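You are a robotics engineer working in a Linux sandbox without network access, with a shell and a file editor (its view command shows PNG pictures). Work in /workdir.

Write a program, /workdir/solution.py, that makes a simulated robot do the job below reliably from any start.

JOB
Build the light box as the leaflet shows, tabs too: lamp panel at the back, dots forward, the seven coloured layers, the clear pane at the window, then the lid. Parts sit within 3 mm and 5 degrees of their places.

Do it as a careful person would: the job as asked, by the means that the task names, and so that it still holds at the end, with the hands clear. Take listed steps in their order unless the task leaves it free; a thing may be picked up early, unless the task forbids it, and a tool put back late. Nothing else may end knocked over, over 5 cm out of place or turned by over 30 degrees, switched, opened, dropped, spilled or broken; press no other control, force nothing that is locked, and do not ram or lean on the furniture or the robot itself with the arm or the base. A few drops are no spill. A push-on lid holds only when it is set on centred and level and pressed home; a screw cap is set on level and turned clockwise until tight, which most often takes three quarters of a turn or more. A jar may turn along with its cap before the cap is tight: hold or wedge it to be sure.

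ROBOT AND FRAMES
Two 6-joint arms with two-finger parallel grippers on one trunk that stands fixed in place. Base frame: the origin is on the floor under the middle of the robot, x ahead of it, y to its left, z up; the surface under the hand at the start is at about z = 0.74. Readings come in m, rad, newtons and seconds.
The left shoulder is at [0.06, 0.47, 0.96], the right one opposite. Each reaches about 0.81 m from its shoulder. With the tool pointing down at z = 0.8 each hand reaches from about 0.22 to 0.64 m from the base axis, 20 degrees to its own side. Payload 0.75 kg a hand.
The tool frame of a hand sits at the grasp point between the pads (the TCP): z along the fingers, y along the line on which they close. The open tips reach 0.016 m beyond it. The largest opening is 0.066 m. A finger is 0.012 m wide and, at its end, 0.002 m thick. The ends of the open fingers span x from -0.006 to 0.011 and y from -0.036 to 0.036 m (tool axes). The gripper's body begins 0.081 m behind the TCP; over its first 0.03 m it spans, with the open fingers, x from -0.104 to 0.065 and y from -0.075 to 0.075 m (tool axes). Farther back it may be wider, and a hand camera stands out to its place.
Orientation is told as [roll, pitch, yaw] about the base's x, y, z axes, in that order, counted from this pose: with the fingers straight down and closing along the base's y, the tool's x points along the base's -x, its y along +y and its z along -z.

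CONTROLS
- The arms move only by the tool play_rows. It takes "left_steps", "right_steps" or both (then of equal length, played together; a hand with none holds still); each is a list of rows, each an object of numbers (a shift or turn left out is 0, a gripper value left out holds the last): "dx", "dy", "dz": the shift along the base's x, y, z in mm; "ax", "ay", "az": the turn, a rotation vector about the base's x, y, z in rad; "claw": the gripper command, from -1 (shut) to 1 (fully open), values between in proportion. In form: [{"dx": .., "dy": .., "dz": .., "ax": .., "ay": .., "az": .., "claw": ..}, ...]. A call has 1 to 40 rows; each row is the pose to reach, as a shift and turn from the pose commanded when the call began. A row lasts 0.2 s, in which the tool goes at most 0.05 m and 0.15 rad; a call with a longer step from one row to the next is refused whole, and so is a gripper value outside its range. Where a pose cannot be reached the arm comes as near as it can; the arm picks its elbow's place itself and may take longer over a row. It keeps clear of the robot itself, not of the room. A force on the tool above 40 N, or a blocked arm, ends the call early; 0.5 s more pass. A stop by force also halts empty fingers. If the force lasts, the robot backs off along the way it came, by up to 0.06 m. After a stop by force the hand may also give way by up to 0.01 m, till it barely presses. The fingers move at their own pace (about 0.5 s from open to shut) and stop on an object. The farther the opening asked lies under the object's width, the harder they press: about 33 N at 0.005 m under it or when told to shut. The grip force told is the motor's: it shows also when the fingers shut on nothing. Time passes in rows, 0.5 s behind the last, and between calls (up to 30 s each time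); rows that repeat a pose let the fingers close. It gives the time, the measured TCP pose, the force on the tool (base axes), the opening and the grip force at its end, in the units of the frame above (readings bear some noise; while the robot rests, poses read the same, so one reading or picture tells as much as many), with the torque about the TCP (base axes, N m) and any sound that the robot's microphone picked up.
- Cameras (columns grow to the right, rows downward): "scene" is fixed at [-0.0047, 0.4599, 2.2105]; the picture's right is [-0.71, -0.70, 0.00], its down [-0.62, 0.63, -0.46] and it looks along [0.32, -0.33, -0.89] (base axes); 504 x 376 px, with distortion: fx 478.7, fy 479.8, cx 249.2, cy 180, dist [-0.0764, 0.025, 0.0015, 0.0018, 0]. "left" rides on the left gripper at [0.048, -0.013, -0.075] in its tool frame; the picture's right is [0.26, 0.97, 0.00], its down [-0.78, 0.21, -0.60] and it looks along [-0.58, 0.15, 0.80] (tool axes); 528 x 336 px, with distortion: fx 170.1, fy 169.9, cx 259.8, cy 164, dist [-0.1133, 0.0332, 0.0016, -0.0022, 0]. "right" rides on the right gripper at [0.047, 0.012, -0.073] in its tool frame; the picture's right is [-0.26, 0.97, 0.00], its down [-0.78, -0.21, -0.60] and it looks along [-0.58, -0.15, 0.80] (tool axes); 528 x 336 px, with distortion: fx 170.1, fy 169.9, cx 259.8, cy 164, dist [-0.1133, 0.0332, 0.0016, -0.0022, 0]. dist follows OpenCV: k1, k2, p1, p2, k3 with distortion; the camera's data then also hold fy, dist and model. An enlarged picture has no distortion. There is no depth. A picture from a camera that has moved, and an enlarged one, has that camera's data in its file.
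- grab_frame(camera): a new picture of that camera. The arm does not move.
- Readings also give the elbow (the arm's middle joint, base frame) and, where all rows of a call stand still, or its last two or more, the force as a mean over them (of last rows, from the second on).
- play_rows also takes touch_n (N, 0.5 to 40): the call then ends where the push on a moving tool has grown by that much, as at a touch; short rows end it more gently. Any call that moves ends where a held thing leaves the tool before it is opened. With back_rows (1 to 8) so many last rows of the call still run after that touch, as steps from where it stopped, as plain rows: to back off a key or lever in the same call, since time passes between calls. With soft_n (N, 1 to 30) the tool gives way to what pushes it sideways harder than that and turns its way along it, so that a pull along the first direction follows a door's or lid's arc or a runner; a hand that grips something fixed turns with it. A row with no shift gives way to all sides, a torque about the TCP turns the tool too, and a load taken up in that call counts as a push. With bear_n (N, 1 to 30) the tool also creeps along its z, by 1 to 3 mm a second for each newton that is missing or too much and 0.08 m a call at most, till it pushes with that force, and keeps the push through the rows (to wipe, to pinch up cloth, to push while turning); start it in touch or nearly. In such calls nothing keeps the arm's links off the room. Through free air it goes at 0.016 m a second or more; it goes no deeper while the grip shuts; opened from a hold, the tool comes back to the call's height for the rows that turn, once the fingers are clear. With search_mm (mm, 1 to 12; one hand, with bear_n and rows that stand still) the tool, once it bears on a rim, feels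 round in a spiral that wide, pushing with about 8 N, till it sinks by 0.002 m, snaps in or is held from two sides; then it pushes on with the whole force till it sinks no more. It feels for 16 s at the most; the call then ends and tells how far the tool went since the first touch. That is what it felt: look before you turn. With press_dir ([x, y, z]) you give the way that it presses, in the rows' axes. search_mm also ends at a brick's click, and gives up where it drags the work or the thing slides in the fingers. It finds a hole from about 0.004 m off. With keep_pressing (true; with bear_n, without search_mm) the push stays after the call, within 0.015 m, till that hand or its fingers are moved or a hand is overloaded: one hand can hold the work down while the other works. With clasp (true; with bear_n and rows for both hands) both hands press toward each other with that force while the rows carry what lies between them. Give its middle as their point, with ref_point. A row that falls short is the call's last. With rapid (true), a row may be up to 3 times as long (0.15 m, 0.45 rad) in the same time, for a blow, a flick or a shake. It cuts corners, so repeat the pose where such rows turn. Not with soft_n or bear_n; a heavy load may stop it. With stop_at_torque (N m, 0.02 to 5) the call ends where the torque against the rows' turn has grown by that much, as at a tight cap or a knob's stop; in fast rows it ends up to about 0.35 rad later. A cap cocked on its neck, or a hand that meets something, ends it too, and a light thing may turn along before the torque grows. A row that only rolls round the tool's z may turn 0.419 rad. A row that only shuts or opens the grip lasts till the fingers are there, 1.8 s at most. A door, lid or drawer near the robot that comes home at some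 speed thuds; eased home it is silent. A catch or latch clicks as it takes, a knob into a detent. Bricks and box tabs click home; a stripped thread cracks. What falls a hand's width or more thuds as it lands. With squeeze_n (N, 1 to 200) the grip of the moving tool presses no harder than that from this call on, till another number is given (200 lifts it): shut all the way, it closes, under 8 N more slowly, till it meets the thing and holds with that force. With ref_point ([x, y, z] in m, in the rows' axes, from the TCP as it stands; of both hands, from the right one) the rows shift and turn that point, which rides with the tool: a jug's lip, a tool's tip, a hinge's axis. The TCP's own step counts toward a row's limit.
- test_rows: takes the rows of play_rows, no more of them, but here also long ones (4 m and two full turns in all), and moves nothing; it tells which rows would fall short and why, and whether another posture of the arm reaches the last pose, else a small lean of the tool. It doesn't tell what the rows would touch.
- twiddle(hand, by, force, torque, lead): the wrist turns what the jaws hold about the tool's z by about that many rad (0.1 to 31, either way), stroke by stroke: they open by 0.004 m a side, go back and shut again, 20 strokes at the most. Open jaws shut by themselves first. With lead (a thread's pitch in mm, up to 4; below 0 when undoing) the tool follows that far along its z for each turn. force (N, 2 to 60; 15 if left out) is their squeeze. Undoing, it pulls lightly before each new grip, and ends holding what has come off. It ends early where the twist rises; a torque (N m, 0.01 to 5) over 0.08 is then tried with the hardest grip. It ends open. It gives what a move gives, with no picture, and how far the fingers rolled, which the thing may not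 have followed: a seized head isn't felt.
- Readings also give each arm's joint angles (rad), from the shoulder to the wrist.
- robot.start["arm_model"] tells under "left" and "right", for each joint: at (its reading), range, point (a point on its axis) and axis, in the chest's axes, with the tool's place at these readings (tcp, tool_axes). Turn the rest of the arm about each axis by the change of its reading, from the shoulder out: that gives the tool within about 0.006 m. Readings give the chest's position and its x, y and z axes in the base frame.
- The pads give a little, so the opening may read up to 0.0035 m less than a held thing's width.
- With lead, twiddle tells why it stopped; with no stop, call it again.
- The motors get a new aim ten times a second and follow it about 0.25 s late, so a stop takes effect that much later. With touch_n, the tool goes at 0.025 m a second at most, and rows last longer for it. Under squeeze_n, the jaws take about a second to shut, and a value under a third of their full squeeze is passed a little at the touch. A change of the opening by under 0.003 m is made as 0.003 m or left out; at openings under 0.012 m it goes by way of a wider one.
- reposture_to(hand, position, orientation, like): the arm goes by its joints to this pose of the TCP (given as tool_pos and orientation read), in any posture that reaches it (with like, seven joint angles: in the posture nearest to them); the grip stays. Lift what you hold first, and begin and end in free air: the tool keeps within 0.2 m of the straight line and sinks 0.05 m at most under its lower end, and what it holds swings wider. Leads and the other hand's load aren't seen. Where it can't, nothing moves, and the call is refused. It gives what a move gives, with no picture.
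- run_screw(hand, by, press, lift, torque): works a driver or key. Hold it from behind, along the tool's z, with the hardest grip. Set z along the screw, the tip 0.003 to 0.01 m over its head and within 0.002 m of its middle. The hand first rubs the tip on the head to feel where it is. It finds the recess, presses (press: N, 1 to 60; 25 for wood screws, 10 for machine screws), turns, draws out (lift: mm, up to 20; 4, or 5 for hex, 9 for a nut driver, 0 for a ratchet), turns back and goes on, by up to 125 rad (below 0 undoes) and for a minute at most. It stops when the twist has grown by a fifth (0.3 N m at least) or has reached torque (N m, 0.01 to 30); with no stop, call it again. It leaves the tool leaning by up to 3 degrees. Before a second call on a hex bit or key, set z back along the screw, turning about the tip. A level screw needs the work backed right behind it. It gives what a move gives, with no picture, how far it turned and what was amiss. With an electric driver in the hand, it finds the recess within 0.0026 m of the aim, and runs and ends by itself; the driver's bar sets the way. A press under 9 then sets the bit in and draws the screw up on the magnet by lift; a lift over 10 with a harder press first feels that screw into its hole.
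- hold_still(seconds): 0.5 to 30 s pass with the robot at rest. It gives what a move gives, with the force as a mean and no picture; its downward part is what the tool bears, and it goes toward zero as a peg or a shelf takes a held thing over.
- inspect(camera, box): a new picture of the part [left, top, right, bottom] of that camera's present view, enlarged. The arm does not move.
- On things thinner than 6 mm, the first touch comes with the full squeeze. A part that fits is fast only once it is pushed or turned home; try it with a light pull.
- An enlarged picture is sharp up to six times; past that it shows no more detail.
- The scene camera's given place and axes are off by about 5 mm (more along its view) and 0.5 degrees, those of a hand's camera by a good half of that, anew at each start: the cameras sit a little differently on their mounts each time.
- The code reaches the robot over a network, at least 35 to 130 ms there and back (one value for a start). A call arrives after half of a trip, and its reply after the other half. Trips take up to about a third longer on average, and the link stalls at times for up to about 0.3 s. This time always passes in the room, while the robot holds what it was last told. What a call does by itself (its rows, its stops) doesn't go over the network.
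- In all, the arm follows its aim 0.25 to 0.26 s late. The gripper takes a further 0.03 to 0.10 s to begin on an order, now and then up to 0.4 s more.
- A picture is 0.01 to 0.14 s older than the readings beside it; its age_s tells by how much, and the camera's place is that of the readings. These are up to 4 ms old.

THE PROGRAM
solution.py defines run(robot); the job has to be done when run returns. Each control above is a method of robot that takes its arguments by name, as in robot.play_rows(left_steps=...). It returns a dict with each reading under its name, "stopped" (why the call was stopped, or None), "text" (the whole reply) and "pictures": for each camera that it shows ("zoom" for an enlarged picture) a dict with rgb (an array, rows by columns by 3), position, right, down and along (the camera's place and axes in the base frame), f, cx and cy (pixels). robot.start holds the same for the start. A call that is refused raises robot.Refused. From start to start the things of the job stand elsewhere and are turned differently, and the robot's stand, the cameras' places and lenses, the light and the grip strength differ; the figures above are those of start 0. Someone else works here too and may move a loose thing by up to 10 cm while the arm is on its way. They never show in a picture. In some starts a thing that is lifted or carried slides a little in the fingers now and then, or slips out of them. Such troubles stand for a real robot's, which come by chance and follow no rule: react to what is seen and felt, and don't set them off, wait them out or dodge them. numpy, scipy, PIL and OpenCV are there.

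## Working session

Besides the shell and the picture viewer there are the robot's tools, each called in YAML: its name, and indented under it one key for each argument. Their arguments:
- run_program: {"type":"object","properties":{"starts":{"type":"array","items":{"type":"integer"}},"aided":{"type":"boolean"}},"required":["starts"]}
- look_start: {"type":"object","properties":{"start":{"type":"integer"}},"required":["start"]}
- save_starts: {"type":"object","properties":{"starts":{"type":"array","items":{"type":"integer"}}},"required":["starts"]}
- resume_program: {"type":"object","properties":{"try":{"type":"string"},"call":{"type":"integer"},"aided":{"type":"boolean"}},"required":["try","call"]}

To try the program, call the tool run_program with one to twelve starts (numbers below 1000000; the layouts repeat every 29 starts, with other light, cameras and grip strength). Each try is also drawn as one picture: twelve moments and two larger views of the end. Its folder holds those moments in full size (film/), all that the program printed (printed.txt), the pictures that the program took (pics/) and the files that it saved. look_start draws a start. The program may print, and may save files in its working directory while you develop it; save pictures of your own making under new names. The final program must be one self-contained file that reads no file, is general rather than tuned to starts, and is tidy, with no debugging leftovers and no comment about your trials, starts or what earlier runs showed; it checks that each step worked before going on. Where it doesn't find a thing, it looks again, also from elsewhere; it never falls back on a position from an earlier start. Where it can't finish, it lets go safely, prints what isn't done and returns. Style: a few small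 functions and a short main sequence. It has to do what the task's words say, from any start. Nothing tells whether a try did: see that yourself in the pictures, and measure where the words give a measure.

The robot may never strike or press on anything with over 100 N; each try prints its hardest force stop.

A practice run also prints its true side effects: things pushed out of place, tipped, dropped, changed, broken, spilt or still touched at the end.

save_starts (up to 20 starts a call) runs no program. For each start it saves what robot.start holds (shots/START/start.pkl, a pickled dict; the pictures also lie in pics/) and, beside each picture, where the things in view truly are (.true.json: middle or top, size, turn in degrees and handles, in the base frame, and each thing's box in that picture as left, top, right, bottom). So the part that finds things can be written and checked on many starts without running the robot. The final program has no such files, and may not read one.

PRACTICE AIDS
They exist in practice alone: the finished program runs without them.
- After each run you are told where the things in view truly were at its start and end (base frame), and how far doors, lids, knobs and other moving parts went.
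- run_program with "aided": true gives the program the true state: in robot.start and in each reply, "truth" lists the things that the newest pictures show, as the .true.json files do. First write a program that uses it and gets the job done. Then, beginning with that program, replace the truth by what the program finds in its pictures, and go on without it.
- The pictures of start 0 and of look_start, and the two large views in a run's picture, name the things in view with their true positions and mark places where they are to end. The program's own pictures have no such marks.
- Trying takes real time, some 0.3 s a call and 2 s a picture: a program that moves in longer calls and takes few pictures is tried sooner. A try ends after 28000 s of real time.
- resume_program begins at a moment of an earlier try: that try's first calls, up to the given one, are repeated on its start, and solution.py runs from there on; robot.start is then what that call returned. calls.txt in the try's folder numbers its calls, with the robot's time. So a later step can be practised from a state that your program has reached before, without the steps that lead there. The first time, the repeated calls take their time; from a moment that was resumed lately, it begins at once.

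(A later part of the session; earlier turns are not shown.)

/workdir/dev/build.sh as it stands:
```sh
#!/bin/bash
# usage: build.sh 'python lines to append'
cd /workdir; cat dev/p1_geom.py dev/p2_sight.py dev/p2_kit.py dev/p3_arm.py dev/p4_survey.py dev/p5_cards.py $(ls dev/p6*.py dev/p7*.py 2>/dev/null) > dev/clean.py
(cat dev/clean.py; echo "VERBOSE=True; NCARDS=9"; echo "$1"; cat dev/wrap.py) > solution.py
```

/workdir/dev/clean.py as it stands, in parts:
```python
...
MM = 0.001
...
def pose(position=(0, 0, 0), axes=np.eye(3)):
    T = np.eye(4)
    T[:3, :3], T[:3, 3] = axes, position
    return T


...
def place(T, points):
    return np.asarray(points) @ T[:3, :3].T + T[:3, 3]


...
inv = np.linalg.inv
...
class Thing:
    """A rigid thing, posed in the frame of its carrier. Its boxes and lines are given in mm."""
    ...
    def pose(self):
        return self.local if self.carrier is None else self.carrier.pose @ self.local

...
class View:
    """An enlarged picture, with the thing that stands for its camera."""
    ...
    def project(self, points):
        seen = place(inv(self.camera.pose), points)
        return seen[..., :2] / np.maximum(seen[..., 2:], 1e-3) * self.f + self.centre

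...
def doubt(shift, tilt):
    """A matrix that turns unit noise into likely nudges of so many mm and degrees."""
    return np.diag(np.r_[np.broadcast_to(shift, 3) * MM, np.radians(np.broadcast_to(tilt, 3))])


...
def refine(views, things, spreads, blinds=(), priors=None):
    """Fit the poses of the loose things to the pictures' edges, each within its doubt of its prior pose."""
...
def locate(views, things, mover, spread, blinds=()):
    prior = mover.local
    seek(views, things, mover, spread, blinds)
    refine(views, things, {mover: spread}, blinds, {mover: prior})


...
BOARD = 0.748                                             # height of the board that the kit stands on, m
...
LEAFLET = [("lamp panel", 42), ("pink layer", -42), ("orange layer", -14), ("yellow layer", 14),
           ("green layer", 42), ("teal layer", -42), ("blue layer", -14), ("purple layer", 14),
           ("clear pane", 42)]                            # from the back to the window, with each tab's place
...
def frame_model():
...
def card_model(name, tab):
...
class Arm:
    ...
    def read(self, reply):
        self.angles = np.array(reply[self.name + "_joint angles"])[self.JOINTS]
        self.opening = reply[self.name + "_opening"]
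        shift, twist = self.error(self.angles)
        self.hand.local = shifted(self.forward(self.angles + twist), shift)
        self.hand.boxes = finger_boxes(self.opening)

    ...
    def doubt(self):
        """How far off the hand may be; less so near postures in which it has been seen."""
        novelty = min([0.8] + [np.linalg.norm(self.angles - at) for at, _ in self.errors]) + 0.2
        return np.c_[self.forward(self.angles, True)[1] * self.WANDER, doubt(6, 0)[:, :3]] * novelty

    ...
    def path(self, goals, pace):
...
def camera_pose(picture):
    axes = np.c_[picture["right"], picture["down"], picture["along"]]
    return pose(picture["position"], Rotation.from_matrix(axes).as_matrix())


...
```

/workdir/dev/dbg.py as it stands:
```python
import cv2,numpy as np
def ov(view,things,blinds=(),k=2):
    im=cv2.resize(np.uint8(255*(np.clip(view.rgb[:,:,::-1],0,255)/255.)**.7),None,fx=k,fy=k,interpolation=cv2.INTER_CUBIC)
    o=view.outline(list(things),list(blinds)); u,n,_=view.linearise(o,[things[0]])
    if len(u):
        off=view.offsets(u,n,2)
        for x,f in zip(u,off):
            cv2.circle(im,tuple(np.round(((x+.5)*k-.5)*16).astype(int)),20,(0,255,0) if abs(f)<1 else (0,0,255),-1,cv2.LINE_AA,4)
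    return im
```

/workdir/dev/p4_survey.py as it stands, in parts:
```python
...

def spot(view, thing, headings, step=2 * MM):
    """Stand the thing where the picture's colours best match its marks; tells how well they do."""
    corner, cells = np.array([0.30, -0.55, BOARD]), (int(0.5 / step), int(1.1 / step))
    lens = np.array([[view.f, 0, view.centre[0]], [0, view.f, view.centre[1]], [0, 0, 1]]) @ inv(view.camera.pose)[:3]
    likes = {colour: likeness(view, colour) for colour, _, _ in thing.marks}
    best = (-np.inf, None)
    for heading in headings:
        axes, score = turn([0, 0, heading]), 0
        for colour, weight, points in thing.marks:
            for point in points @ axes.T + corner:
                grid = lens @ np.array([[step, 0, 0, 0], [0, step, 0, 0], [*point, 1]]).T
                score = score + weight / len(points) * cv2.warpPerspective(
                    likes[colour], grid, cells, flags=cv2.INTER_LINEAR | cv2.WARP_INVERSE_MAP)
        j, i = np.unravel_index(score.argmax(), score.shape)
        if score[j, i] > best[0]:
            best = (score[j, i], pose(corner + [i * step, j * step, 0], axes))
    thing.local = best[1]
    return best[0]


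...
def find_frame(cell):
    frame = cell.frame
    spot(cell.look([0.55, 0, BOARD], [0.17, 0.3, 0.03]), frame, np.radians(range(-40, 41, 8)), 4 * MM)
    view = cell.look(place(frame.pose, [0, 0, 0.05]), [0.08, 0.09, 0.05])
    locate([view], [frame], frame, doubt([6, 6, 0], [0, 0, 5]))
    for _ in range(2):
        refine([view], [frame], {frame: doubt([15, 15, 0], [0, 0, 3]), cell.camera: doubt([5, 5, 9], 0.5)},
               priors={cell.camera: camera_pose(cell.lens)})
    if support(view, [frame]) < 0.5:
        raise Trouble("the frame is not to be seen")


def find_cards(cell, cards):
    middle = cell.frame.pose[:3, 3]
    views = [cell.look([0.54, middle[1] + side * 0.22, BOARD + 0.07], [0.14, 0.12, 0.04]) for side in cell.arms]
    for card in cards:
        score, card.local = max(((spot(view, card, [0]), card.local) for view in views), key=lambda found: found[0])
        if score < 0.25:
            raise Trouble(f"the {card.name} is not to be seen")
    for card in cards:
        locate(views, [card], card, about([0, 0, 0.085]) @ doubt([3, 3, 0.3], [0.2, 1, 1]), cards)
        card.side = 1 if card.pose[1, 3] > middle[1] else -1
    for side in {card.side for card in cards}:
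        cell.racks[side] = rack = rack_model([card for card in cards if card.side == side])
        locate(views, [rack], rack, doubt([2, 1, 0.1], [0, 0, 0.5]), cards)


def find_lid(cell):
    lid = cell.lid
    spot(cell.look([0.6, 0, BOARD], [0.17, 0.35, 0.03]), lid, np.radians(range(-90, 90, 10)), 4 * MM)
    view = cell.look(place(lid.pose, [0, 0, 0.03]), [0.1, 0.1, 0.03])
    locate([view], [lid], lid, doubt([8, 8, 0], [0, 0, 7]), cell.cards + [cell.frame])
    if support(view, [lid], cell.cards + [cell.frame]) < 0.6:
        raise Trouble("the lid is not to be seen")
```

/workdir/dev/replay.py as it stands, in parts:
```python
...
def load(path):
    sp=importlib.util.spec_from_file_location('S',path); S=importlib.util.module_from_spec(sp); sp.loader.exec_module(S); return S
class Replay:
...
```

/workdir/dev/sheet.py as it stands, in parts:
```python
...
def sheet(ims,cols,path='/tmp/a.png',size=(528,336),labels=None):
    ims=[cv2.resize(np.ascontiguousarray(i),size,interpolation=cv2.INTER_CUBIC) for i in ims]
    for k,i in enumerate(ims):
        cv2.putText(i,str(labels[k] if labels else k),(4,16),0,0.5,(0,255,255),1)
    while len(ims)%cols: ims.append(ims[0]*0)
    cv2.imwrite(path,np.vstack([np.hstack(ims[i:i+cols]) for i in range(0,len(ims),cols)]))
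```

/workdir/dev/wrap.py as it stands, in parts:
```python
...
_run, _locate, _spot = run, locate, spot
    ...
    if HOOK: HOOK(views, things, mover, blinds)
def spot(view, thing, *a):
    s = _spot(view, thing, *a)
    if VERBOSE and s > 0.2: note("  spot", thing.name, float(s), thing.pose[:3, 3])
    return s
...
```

```bash
cd /workdir; grep -E "rack" runs/013_start1/printed.txt | cut -c1-70; grep -E "card" runs/013_start1/printed.txt | head -26| cut -c1-100; rm -f /tmp/a.png; time python dev/replay.py 013 190 192 194 252 254 228; ls /tmp/a.png
```

```text
[12] rack [-45.8  19.7  59.6  48.8  -6.7 -44.6] 0.8 0.77
[14] rack [ 5.4 22.8 21.6 -2.8  0.4  5.6] 0.8 0.82
[16] rack [ 0.6 -1.8 -2.4 -0.7  1.1 -2.1] 0.83 0.76
[43] rack [-25.7 -22.6  91.4  -6.2  72.1  26.9] 0.67 0.78
[45] rack [  0.5 -23.3  17.1   5.7   4.3  -0.2] 0.57 0.8
[47] rack [-2.   2.7  0.9  3.7 -7.9  5.2] 0.54 0.78
[74] rack [-20.8  28.5  87.8  -0.1  64.8   1.6] 0.82 0.85
[76] rack [ 2.2 21.3 17.3 -2.1 -6.7 -7.9] 0.78 0.78
[78] rack [-3.4 -0.9 -1.4  0.6  0.6 -2.3] 0.79 0.75
[102] rack [-29.   24.5  88.5   0.1  -0.3  -1.3] 0.81 0.79
[104] rack [ 0.  17.3 19.  -2.8 -2.5 -5. ] 0.8 0.83
[106] rack [-2.3 -1.4 -1.1 -1.2  7.6  0.9] 0.83 0.83
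[131] rack [-30.2 -21.1  89.9   3.2  50.7  22.9] 0.51 0.78
[133] rack [ -0.1 -26.8  18.2   5.7  -9.3   1.7] 0.55 0.78
[135] rack [-2.3  0.3  0.3  5.4 -3.9 -5.3] 0.51 0.69
[162] rack [-25.7  26.9  92.2 -19.7  18.4 -11.3] 0.76 0.71
[164] rack [ 1.9 22.  20.   5.9 -5.5 -3.8] 0.78 0.82
[166] rack [-2.7  0.  -2.9  2.9  7.6 -0. ] 0.79 0.7
[190] rack [-32.7 -25.4  93.5  27.2  27.8  10.4] 0.53 0.84
[192] rack [ -0.4 -23.7  17.9  -5.8  11.6  17.1] 0.53 0.74
[194] rack [ -3.9  -0.3  -1.8   5.6  -3.8 -19.8] 0.52 0.7
[224] rack [-25.4  23.6  90.8 -19.8  10.5  -9.9] 0.82 0.76
[226] rack [  9.2  21.8  18.8   2.7  -3.  -13.2] 0.8 0.77
[228] rack [ 2.   0.4 -2.1  3.9  2.6  3.5] 0.75 0.69
[252] rack [-12.  -22.2  89.9   5.3  63.9  13.2] 0.61 0.19
    check_rack(cell, arm, card)
  File "solution.py", line 654, in check_rack
[24] card lamp  [ -9.1  -0.2 126.6   6.7   9.1 -15.2] [-0.2 -0.7 -3.9  5.9 -1.2 -0.6] [0.91, 0.83] [
[28] card lamp  [-1.1  1.6 98.7  0.1  2.3 -0.9] [-0.3 -0.7 -3.3  6.1 -1.9 -0.5] [0.79, 0.92] [0.84, 
[31] card lamp  [-0.3  0.5 96.9  4.9  2.4  1.4] [ 0.7 -0.7 -2.8  6.5  1.1 -1.4] [0.85, 0.88] [0.85, 
[34] card lamp  [-0.1  0.5 70.   3.4 -3.6 -3.4] [ 0.4 -0.3 -3.1  1.9  2.5  1. ] [0.92, 0.94] [0.8, 0
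[37] card lamp  [-2.3  0.6 30.7 -1.1 20.2 -7.9] [ 0.7 -2.3 -2.9 22.   1.3 -9.5] [0.2, 0.95] [0.85, 0
[55] card pink  [-11.2   6.7 129.6  14.2  -0.5   2.7] [ 3.7 -1.6 -2.6 14.3  0.  -6.3] [0.91, 0.98] [
[59] card pink  [ 1.3 -1.5 99.5 -0.8 -1.4  2.1] [ 4.  -1.6 -1.6 12.9  4.3 -7.1] [0.86, 0.99] [0.89, 
[62] card pink  [ 0.4 -0.5 99.4  0.7  0.1  1. ] [ 3.7 -1.7 -1.7 13.4  4.8 -5.5] [0.88, 0.95] [0.87, 
[65] card pink  [-0.7 -0.8 70.8 -1.9 -5.2  1. ] [  4.1  -2.2  -2.1  16.9   5.8 -10.3] [0.84, 0.98] [
[68] card pink  [ 0.2 -1.3 27.8 -6.1 -4.8 -4.8] [ 5.2 -2.6 -1.7 22.8  9.6 -7.3] [0.32, 0.95] [0.83, 
[86] card orang [ -4.3  -1.8 129.6   2.2   3.  -11.6] [-0.6 -0.6 -2.3  5.4  3.1 -2.9] [0.7, 0.99] [0
[90] card orang [-0.   0.1 98.9 -3.4 -1.9 -0.7] [-0.2 -0.5 -2.   3.7  2.3 -1.8] [0.66, 0.95] [0.83, 
[93] card orang [ 0.1  0.5 70.9 -1.7 -9.8  2.3] [-0.5  0.3 -2.2 -4.   2.8  5.3] [0.73, 1.0] [0.82, 0
[96] card orang [ 0.3  0.9 28.3  3.8 -3.5  3.9] [ -0.8   1.   -2.3 -10.6   4.3   3.9] [0.04, 0.94] [
[112] card yello [ -3.8  -1.6 132.   -4.8   3.2 -13.4] [ 0.3 -1.3 -2.2 12.8  0.6  1.8] [0.73, 0.9] [
[116] card yello [ 0.4  1.7 98.2  1.8 -0.4  1.7] [ 0.5 -1.3 -2.  12.9 -1.6  0.6] [0.75, 0.97] [0.82,
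[119] card yello [-0.5  1.  97.6  1.   2.6 -0.2] [ 0.4 -1.3 -2.  12.9 -1.5  0.2] [0.62, 0.99] [0.82,
[122] card yello [-0.4  0.5 71.5  2.7  0.   1.6] [ 0.4 -1.  -1.8 10.6 -1.3  1.3] [0.76, 0.94] [0.79,
[125] card yello [-0.4  0.1 27.8 -8.1  5.9 -1.2] [  0.3  -1.2  -0.8  11.5 -12.6  -2.2] [0.16, 0.99] 
[143] card green [ -2.5   2.5 129.5   5.5 -13.3  -4.9] [ 2.4 -1.4 -2.1 12.6  6.1 -1.4] [0.74, 0.9] [
[147] card green [ 1.5 -2.2 98.5 -1.1  3.5 -3.4] [ 2.5 -1.4 -1.9 12.4  6.2 -2.9] [0.72, 0.97] [0.83,
[150] card green [ 0.7 -1.  98.3  1.9 -2.2 -0. ] [ 2.6 -1.4 -1.7 13.5  4.8 -3.2] [0.72, 0.96] [0.84,
[153] card green [-0.5  0.  70.9 -4.2 -0.9 -0. ] [ 2.7 -1.9 -1.4 16.8  5.6 -1.5] [0.58, 1.0] [0.84, 
[156] card green [  0.2  -0.7  27.5   1.1 -10.   -1.1] [ 2.4 -2.7 -0.8 25.1 -1.3 -9.5] [0.28, 0.97] 
[174] card teal  [ -2.2  -0.  125.6  -6.8   0.9  -9.1] [-2.6  0.2 -3.1 -3.7 -2.9  3.3] [0.6, 0.96] [
[178] card teal  [ 0.9  0.7 99.8 -1.9  2.7  7.9] [-2.4  0.2 -2.6 -5.1 -4.2  4.1] [0.6, 0.93] [0.79, 
Traceback (most recent call last):
  File "/workdir/solution.py", line 824, in run
    _run(Logged(robot))
    ~~~~^^^^^^^^^^^^^^^
  File "/workdir/solution.py", line 767, in run
    pick(cell, arm, card)
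    ~~~~^^^^^^^^^^^^^^^^^
  File "/workdir/solution.py", line 670, in pick
    check_rack(cell, arm, card)
    ~~~~~~~~~~^^^^^^^^^^^^^^^^^
  File "/workdir/solution.py", line 654, in check_rack
    view, lean = sight(cell, arm, WIDE_BOX, things), doubt([1.2, 0.5, 0.1], [0.1, 1.5, 0.4])
                 ~~~~~^^^^^^^^^^^^^^^^^^^^^^^^^^^^^
  File "/workdir/solution.py", line 637, in sight
    raise Trouble(f"the {arm.name} camera does not show what it should")
S.Trouble: the right camera does not show what it should
cpu 84 t 359.4 calls 254 pics 125
/tmp/a.png
real	0m48.132s
user	1m23.445s
sys	0m1.868s
```

View /tmp/a.png

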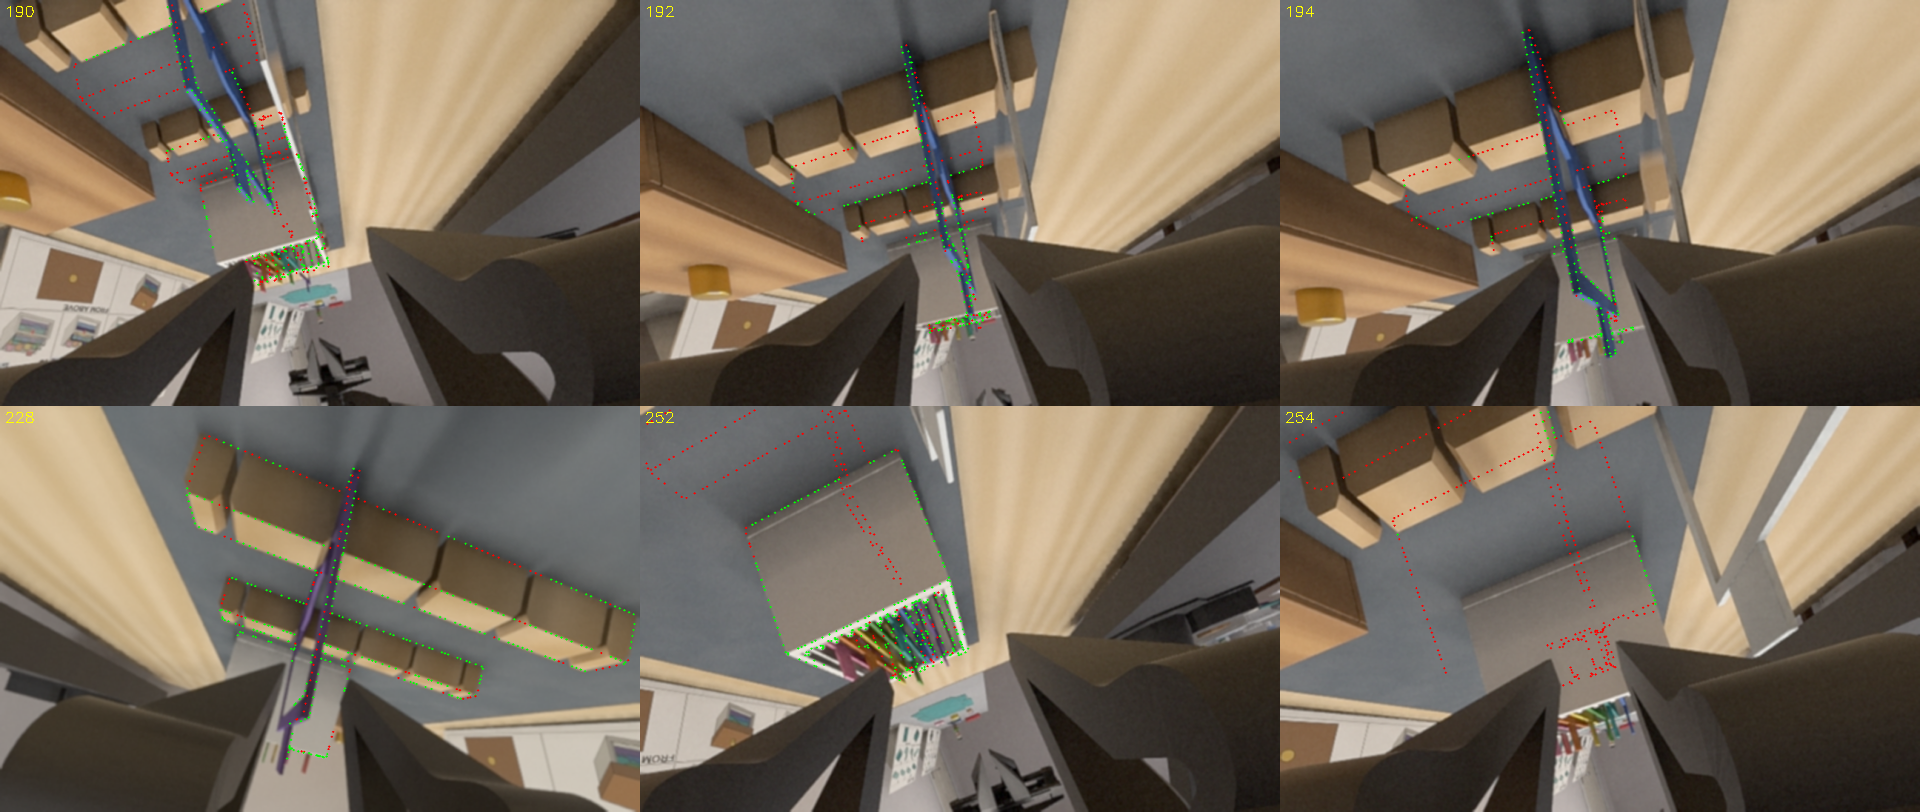

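```bash
cd /workdir; python - <<'E'
s=open('dev/p4_survey.py').read()
s=s.replace('''def spot(view, thing, headings, step=2 * MM):
    """Stand the thing where the picture's colours best match its marks; tells how well they do."""''','''def spot(view, thing, headings, known=(), step=2 * MM):
    """Stand the thing where the colours, away from known things, best match its marks; tells how well they do."""''')
s=s.replace('''    best = (-np.inf, None)
''','''    for like, other in product(likes.values(), known):
        cv2.fillConvexPoly(like, cv2.convexHull(np.int32(view.project(place(other.pose, other.points * 1.03)))), 0)
    best = (-np.inf, None)
''')
s=s.replace("8)), 4 * MM)","8)), step=4 * MM)").replace("np.radians(range(-90, 90, 10)), 4 * MM)","np.radians(range(-90, 90, 10)), [cell.frame], 4 * MM)").replace("spot(view, card, [0])","spot(view, card, [0], [cell.frame])")
s=s.replace("corner, cells = np.array([0.30, -0.55, BOARD]), (int(0.5 / step), int(1.1 / step))","corner, cells = np.array([0.33, -0.55, BOARD]), (int(0.47 / step), int(1.1 / step))")
open('dev/p4_survey.py','w').write(s)
s=open('dev/wrap.py').read()
s=s.replace("def spot(view, thing, *a):\n    s = _spot(view, thing, *a)","def spot(view, thing, *a, **k):\n    s = _spot(view, thing, *a, **k)")
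open('dev/wrap.py','w').write(s)
E
dev/build.sh 'VERBOSE=False'; cat > /tmp/t3.py <<'E'
import sys,glob,pickle; sys.path[:0]=['/workdir/dev']
from clean import *; from replay import Replay; from sheet import sheet; from dbg import ov
import clean
np.set_printoptions(precision=0,suppress=True,linewidth=170)
sets=[]
for f in sorted(glob.glob('/workdir/runs/008_*/log.pkl'))+['/workdir/runs/007_start2/log.pkl']:
    st,L=pickle.load(open(f,'rb')); sets.append((f[14:-8],st,[e['pic'] for e in L[1:4]]))
for d in sys.argv[1:]:
    d=glob.glob(f'/workdir/runs/{d}*')[0]; R=Replay(d); P=[]
    for n,k,_ in R.calls[:12]:
        r=getattr(R,n)(**k)
        if k.get('camera')=='scene': P.append(r['pictures']['zoom'])
    sets.append((d[14:],R.start,P[1:4]))
ims=[]
for name,st,P in sets:
    tr={t['name']:t for t in st['truth']}
    def tp(key): t=[v for k,v in tr.items() if all(w in k for w in key.split())][0]; return np.r_[t['centre'][:2],BOARD]
    cam=Thing('scene',local=camera_pose(P[0])); V=[View(p,cam) for p in P]
    fr=frame_model(); fr.local=F0=pose(tp('frame'))
    locate(V[:1],[fr],fr,doubt([15,15,0],[0,0,3])); refine(V[:1],[fr],{fr:doubt([15,15,0],[0,0,3]),cam:doubt([5,5,9],.5)})
    M=fr.local@inv(F0); out=[]
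    for c in [card_model(*c) for c in LEAFLET]:
        r=sorted([(spot(v,c,[0],[fr]),np.linalg.norm(c.local[:3,3]-place(M,tp(c.name)))*1000) for v in V[1:]])[::-1]
        out.append(f"{c.name[:3]} {r[0][0]:.2f}/{r[1][0]:.2f} e{r[0][1]:.0f}")
    print(name,' '.join(out)); ims.append(np.uint8(V[2].rgb.clip(0,255)[:,:,::-1]))
sheet(ims,4,size=(480,358))
E
python /tmp/t3.py 013
```

```text
008_start0 lam 0.95/0.45 e1 pin 0.94/0.14 e1 ora 0.75/0.20 e1 yel 0.93/0.21 e1 gre 0.92/0.03 e2 tea 0.92/0.03 e2 blu 0.93/0.07 e1 pur 0.94/0.09 e0 cle 0.94/0.65 e2
008_start12 lam 0.85/0.27 e2 pin 0.72/0.11 e2 ora 0.73/0.18 e2 yel 0.66/0.23 e1 gre 0.78/0.03 e4 tea 0.70/0.03 e1 blu 0.62/0.10 e4 pur 0.74/0.12 e1 cle 0.61/0.54 e472
008_start13 lam 0.61/0.39 e7 pin 0.90/0.19 e1 ora 0.64/0.19 e4 yel 0.70/0.18 e7 gre 0.77/0.03 e1 tea 0.75/0.02 e1 blu 0.81/0.06 e2 pur 0.83/0.13 e2 cle 0.77/0.65 e2
008_start18 lam 0.86/0.48 e2 pin 0.85/0.16 e1 ora 0.87/0.22 e1 yel 0.88/0.22 e1 gre 0.86/0.04 e2 tea 0.76/0.01 e1 blu 0.82/0.03 e0 pur 0.84/0.07 e2 cle 0.90/0.56 e4
008_start6 lam 0.67/0.44 e2 pin 0.80/0.20 e1 ora 0.69/0.25 e3 yel 0.72/0.20 e3 gre 0.78/0.04 e1 tea 0.76/0.02 e1 blu 0.73/0.03 e2 pur 0.84/0.08 e1 cle 0.88/0.66 e3
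007_start2 lam 0.81/0.44 e2 pin 0.86/0.14 e1 ora 0.92/0.18 e1 yel 0.91/0.22 e0 gre 0.94/0.04 e3 tea 0.88/0.02 e1 blu 0.86/0.03 e3 pur 0.91/0.08 e1 cle 0.92/0.47 e4
013_start1 lam 0.73/0.32 e0 pin 0.76/0.14 e1 ora 0.66/0.22 e0 yel 0.72/0.18 e0 gre 0.75/0.04 e2 tea 0.57/0.03 e2 blu 0.65/0.06 e2 pur 0.67/0.15 e2 cle 0.60/0.52 e2
```

View /tmp/a.png

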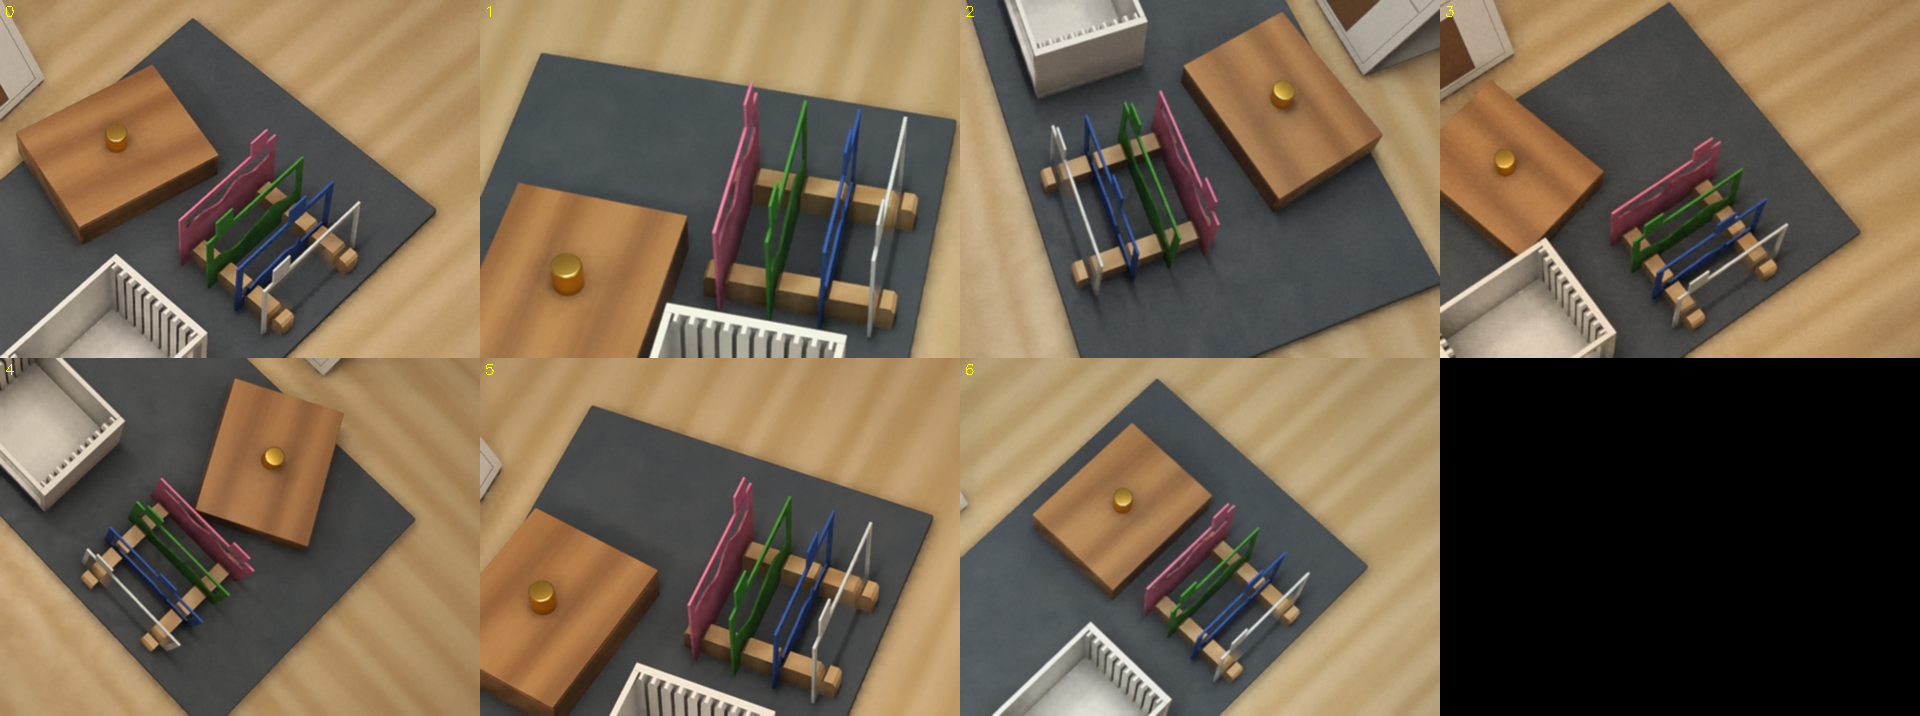

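```bash
cd /workdir/dev && ls -la && cat build.sh && cat p1_geom.py p2_sight.py
```

```text
total 176
drwxr-xr-x 2 agent agent  4096 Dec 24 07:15 .
drwxr-xr-x 7 agent agent  4096 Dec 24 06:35 ..
-rw-r--r-- 1 agent agent  2669 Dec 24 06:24 base.py
-rwxr-xr-x 1 agent agent   311 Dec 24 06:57 build.sh
-rw-r--r-- 1 agent agent 37291 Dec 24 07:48 clean.py
-rw-r--r-- 1 agent agent  2120 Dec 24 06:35 collect.py
-rw-r--r-- 1 agent agent   486 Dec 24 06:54 dbg.py
-rw-r--r-- 1 agent agent  2659 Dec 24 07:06 dims.py
-rw-r--r-- 1 agent agent  2915 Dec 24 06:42 fing.py
-rw-r--r-- 1 agent agent  2420 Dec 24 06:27 geo.py
-rw-r--r-- 1 agent agent   813 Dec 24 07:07 joints.py
-rw-r--r-- 1 agent agent  1902 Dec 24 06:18 kin.py
-rw-r--r-- 1 agent agent   206 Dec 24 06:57 mock.py
-rw-r--r-- 1 agent agent  9777 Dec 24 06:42 old_solution.py
-rw-r--r-- 1 agent agent  1290 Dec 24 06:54 p1_geom.py
-rw-r--r-- 1 agent agent  3787 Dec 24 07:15 p2_kit.py
-rw-r--r-- 1 agent agent 11061 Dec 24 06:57 p2_sight.py
-rw-r--r-- 1 agent agent  7678 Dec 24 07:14 p3_arm.py
-rw-r--r-- 1 agent agent  5650 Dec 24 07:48 p4_survey.py
-rw-r--r-- 1 agent agent  5080 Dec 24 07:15 p5_cards.py
-rw-r--r-- 1 agent agent  1416 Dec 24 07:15 p6_lid.py
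-rw-r--r-- 1 agent agent  1329 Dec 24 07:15 p7_main.py
-rw-r--r-- 1 agent agent  1915 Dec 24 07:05 replay.py
-rw-r--r-- 1 agent agent   434 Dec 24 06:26 sheet.py
-rw-r--r-- 1 agent agent   622 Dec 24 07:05 truth.py
-rw-r--r-- 1 agent agent  4729 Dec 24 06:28 vis0.py
-rw-r--r-- 1 agent agent  1810 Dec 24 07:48 wrap.py
#!/bin/bash
# usage: build.sh 'python lines to append'
cd /workdir; cat dev/p1_geom.py dev/p2_sight.py dev/p2_kit.py dev/p3_arm.py dev/p4_survey.py dev/p5_cards.py $(ls dev/p6*.py dev/p7*.py 2>/dev/null) > dev/clean.py
(cat dev/clean.py; echo "VERBOSE=True; NCARDS=9"; echo "$1"; cat dev/wrap.py) > solution.py
from functools import cached_property
from itertools import product

import cv2
import numpy as np
from scipy.linalg import block_diag
from scipy.spatial.transform import Rotation

MM = 0.001
SIDE = {"left": 1, "right": -1}


class Trouble(Exception):
    """A step did not work."""


# ---------------------------------------------------------------- poses

def pose(position=(0, 0, 0), axes=np.eye(3)):
    T = np.eye(4)
    T[:3, :3], T[:3, 3] = axes, position
    return T


def turn(vector):
    return Rotation.from_rotvec(vector).as_matrix()


def place(T, points):
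    return np.asarray(points) @ T[:3, :3].T + T[:3, 3]


def nudge(T, step):
    """T shifted by step[:3] and turned about its own origin by step[3:], in base axes."""
    return pose(T[:3, 3] + step[:3], turn(step[3:]) @ T[:3, :3])


def shifted(T, shift):
    return pose(T[:3, 3] + shift, T[:3, :3])


def gap(A, B):
    """The step that nudges A to B."""
    return np.r_[B[:3, 3] - A[:3, 3], Rotation.from_matrix(B[:3, :3] @ A[:3, :3].T).as_rotvec()]


def pointing(position, heading, lean):
    """A tool pose that leans from straight down toward a heading, with its camera underneath."""
    return pose(position, turn([0, 0, heading]) @ turn([0, -lean, 0]) @ np.diag([-1.0, 1.0, -1.0]))


inv = np.linalg.inv


# ---------------------------------------------------------------- things and pictures

class Thing:
    """A rigid thing, posed in the frame of its carrier. Its boxes and lines are given in mm."""

    def __init__(self, name, boxes=(), lines=(), local=np.eye(4), carrier=None):
        self.name, self.local, self.carrier = name, local, carrier
        self.boxes = np.reshape(boxes, (-1, 3, 2)) * MM
        points, ways = along(np.reshape(lines, (-1, 2, 3)) * MM)
        self.points, self.ways = (np.r_[a, b] for a, b in zip(creases(self.boxes), (points, ways)))

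    @property
    def pose(self):
        return self.local if self.carrier is None else self.carrier.pose @ self.local

    def hand_to(self, carrier):
        self.local, self.carrier = self.pose if carrier is None else inv(carrier.pose) @ self.pose, carrier

    def rides_on(self, other):
        return self is other or self.carrier is not None and self.carrier.rides_on(other)

    def hides(self, points, eye):
        if not len(self.boxes):
            return np.zeros(len(points), bool)
        home = inv(self.pose)
        points = place(home, points).astype(np.float32)
        rays = (place(home, eye) - points + 1e-9).astype(np.float32)
        enter, leave = np.float32(0), np.float32(1)
        for k in range(3):
            a, b = ((np.float32(self.boxes[:, k, end] + margin) - points[:, k, None]) / rays[:, k, None]
                    for end, margin in ((0, 3e-5), (1, -3e-5)))
            enter, leave = np.maximum(enter, np.minimum(a, b)), np.minimum(leave, np.maximum(a, b))
        return (leave > enter).any(1)


def along(lines, step=2.5 * MM):
    """Points spread over lines, and the lines' ways there."""
    points, ways = [np.empty((0, 3))], [np.empty((0, 3))]
    for a, b in lines:
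        length = np.linalg.norm(b - a)
        n = int(length / step + 0.05)
        points.append(a + np.outer(np.arange(n) + 0.5, b - a) / max(n, 1))
        ways.append(np.tile((b - a) / length, (n, 1)))
    return np.concatenate(points), np.concatenate(ways)


def creases(boxes):
    """Points on those edges of boxes that are edges of their union, too."""
    corners = np.array(list(product((0, 1), repeat=3)))
    points, ways = along([box[range(3), [a, b]] for box in boxes for a in corners for b in corners
                          if (b >= a).all() and (b - a).sum() == 1])
    around = points[:, None, None] + (corners[:, None] - 0.5) * 2e-4
    filled = ((around > boxes[..., 0]) & (around < boxes[..., 1])).all(3).any(2).sum(1)
    keep = (filled == 2) | (filled == 6)
    return points[keep], ways[keep]


class View:
    """An enlarged picture, with the thing that stands for its camera."""

    def __init__(self, picture, camera):
        self.camera, self.f, self.centre = camera, picture["f"], np.array([picture["cx"], picture["cy"]])
        rgb = picture["rgb"].astype(np.float32)
        self.rgb = cv2.GaussianBlur(rgb * np.float32(200 / max(np.percentile(rgb.max(2), 97), 90)), (0, 0), 0.7)
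        self.size = np.array(rgb.shape[1::-1])

    def project(self, points):
        seen = place(inv(self.camera.pose), points)
        return seen[..., :2] / np.maximum(seen[..., 2:], 1e-3) * self.f + self.centre

    def shows(self, points, things):
        pixels = self.project(points)
        shown = ((pixels > 3) & (pixels < self.size - 4)).all(1)
        for thing in things:
            shown[shown] = ~thing.hides(points[shown], self.camera.pose[:3, 3])
        return shown

    def outline(self, things, blinds):
        """The things' edge points that this view should show: owners, points and ways, in their own frames."""
        found = []
        for thing in things:
            points = place(thing.pose, thing.points)
            index = np.flatnonzero(self.shows(points, things + blinds))
            index = np.random.default_rng(0).permutation(index)
            cells = np.c_[self.project(points[index]) // 6, np.abs(thing.ways[index]).argmax(1)]
            index = index[np.unique(cells, axis=0, return_index=True)[1]]
            found.append((thing, thing.points[index], thing.ways[index]))
        return found

    def linearise(self, outline, loose):
        """Where the outline's points fall, their normals, and how they shift as the loose things are nudged."""
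        points = np.concatenate([place(thing.pose, p) for thing, p, _ in outline])
        ways = np.concatenate([w @ thing.pose[:3, :3].T for thing, _, w in outline])
        axes, seen = self.camera.pose[:3, :3], place(inv(self.camera.pose), points)
        slopes = (axes.T[:2] - (seen[:, :2] / seen[:, 2:])[..., None] * axes[:, 2]) * self.f / seen[:, 2:, None]
        normals = np.einsum("nij,nj->ni", slopes, ways)[:, ::-1] * [-1, 1]
        blocks = []
        for mover in loose:
            share = np.concatenate([np.full(len(p), int(thing.rides_on(mover)) - self.camera.rides_on(mover))
                                    for thing, p, _ in outline])
            base = mover.pose[:3, :3] @ mover.local[:3, :3].T
            swing = np.cross((points - mover.pose[:3, 3])[:, None], slopes)
            blocks.append(share[:, None, None] * np.concatenate([slopes @ base, swing @ base], 2))
        return self.project(points), normals / np.linalg.norm(normals, axis=1)[:, None], np.concatenate(blocks, 2)

    @cached_property
    def distances(self):
        """For twelve directions, each pixel's distance from the nearest edge that runs that way."""
        smooth = cv2.GaussianBlur(self.rgb, (0, 0), 0.7)
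        gx, gy = cv2.Sobel(smooth, cv2.CV_32F, 1, 0), cv2.Sobel(smooth, cv2.CV_32F, 0, 1)
        best = (gx ** 2 + gy ** 2).argmax(2)[..., None]
        gx, gy = (np.take_along_axis(g, best, 2)[..., 0] for g in (gx, gy))
        edges = cv2.Canny(gx.astype(np.int16), gy.astype(np.int16), 18, 40, L2gradient=True) > 0
        sector = np.arctan2(gy, gx) * 12 / np.pi
        maps = [cv2.distanceTransform(np.uint8(~edges | (np.abs((sector - k + 6) % 12 - 6) > 0.95)), cv2.DIST_L2, 3)
                for k in range(12)]
        return np.pad(maps, ((0, 0), (1, 1), (1, 1)), constant_values=5)

    def offsets(self, pixels, normals, reach):
        """How far along its normal the nearest clear edge lies from each pixel; nan where there is none."""
        steps = np.arange(-reach - 1, reach + 1.1, 0.5)
        profile = 0
        for k in range(-2, 3):
            at = np.float32((pixels + k * normals[:, ::-1] * [-1, 1])[:, None] + steps[:, None] * normals[:, None])
            profile = profile + cv2.remap(self.rgb, at, None, cv2.INTER_LINEAR, borderMode=cv2.BORDER_REPLICATE) / 5
        slope = np.linalg.norm(profile[:, 2:] - profile[:, :-2], axis=2)
        before, here, after, steps = slope[:, :-2], slope[:, 1:-1], slope[:, 2:], steps[2:-2]
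        merit = ((here >= before) & (here > after) & (here > 6)) * np.minimum(here, 25) * np.exp(-(steps / reach) ** 2)
        exact = steps + 0.25 * (before - after) / np.minimum(before - 2 * here + after, -1e-6)
        return np.where(merit.any(1), exact[range(len(pixels)), merit.argmax(1)], np.nan)


def doubt(shift, tilt):
    """A matrix that turns unit noise into likely nudges of so many mm and degrees."""
    return np.diag(np.r_[np.broadcast_to(shift, 3) * MM, np.radians(np.broadcast_to(tilt, 3))])


def about(pivot):
    """Put before a doubt, this lets it turn a thing about a pivot, given from the thing's origin."""
    return np.block([[np.eye(3), np.cross(pivot, np.eye(3)).T], [np.zeros((3, 3)), np.eye(3)]])


def seek(views, things, mover, spread, blinds=()):
    """Nudge the mover, anywhere within its doubt, so that the things' edges best meet those of the pictures."""
    rng, parts = np.random.default_rng(0), []
    for view in views:
        pixels, normals, shifts = view.linearise(view.outline(things, list(blinds)), [mover])
        some = rng.permutation(np.flatnonzero(np.abs(shifts).sum((1, 2))))[:300]
        sector = np.round(np.arctan2(normals[some, 1], normals[some, 0]) * 12 / np.pi).astype(int) % 12
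        parts.append((view, np.float32(pixels[some] + 1.5), sector, np.float32(shifts[some] @ spread)))
    shifts = np.concatenate([part[3] for part in parts]).reshape(-1, spread.shape[1])
    if len(shifts) < 20:
        return
    gains, modes = np.linalg.eigh(shifts.T @ shifts / len(shifts))
    gains, best = np.sqrt(np.maximum(gains, 1e-6)), np.zeros((1, len(gains)))
    for width in (100, 12, 6, 3, 1.5, 0.7):
        steps = rng.normal(size=(2500, len(gains))) * np.minimum(min(1.2, 0.2 * width), width / gains)
        trials = np.r_[best, best[rng.integers(len(best), size=len(steps))] + steps @ modes.T]
        cost = 0.012 * (trials ** 2).sum(1)
        for view, pixels, sector, shift in parts:
            x, y = ((pixels[:, k] + np.float32(trials) @ shift[:, k].T).astype(np.int32).clip(0, view.size[k] + 1)
                    for k in (0, 1))
            cost += np.minimum(view.distances[sector, y, x], min(2 + width, 14)).sum(1) * 2 / len(shifts)
        best = trials[np.argsort(cost)[:int(min(10 + 4 * width, 60))]]
    mover.local = nudge(mover.local, spread @ best[0])


def refine(views, things, spreads, blinds=(), priors=None):
    """Fit the poses of the loose things to the pictures' edges, each within its doubt of its prior pose."""
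    priors = {**{mover: mover.local for mover in spreads}, **(priors or {})}
    stiffness = block_diag(*(inv(s @ s.T + 1e-10 * np.eye(6)) for s in spreads.values()))
    for reach in (4, 3, 2, 2):
        if reach != 2:
            outlines = [view.outline(things, list(blinds)) for view in views]
        rows, misses = [np.empty((0, len(stiffness)))], [np.empty(0)]
        for view, outline in zip(views, outlines):
            pixels, normals, shifts = view.linearise(outline, spreads)
            if len(pixels):
                offsets = view.offsets(pixels, normals, reach)
                rows.append(np.einsum("ni,nij->nj", normals, shifts)[np.isfinite(offsets)])
                misses.append(offsets[np.isfinite(offsets)])
        rows, misses, step = np.concatenate(rows), np.concatenate(misses), np.zeros(len(stiffness))
        pull = stiffness @ np.concatenate([gap(mover.local, priors[mover]) for mover in spreads])
        for _ in range(4):
            weighed = rows.T * 0.5 / (1 + ((misses - rows @ step) / (0.3 * reach)) ** 2)
            step = np.linalg.solve(weighed @ rows + stiffness, weighed @ misses + pull)
        for mover, part in zip(spreads, step.reshape(-1, 6)):
            mover.local = nudge(mover.local, part)


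def support(view, things, blinds=()):
    """The share of the things' edges that the picture shows where they should be."""
    pixels, normals, _ = view.linearise(view.outline(things, list(blinds)), things[:1])
    return np.sum(np.abs(view.offsets(pixels, normals, 2)) < 1) / max(len(pixels), 25) if len(pixels) else 0.0


def locate(views, things, mover, spread, blinds=()):
    prior = mover.local
    seek(views, things, mover, spread, blinds)
    refine(views, things, {mover: spread}, blinds, {mover: prior})
```

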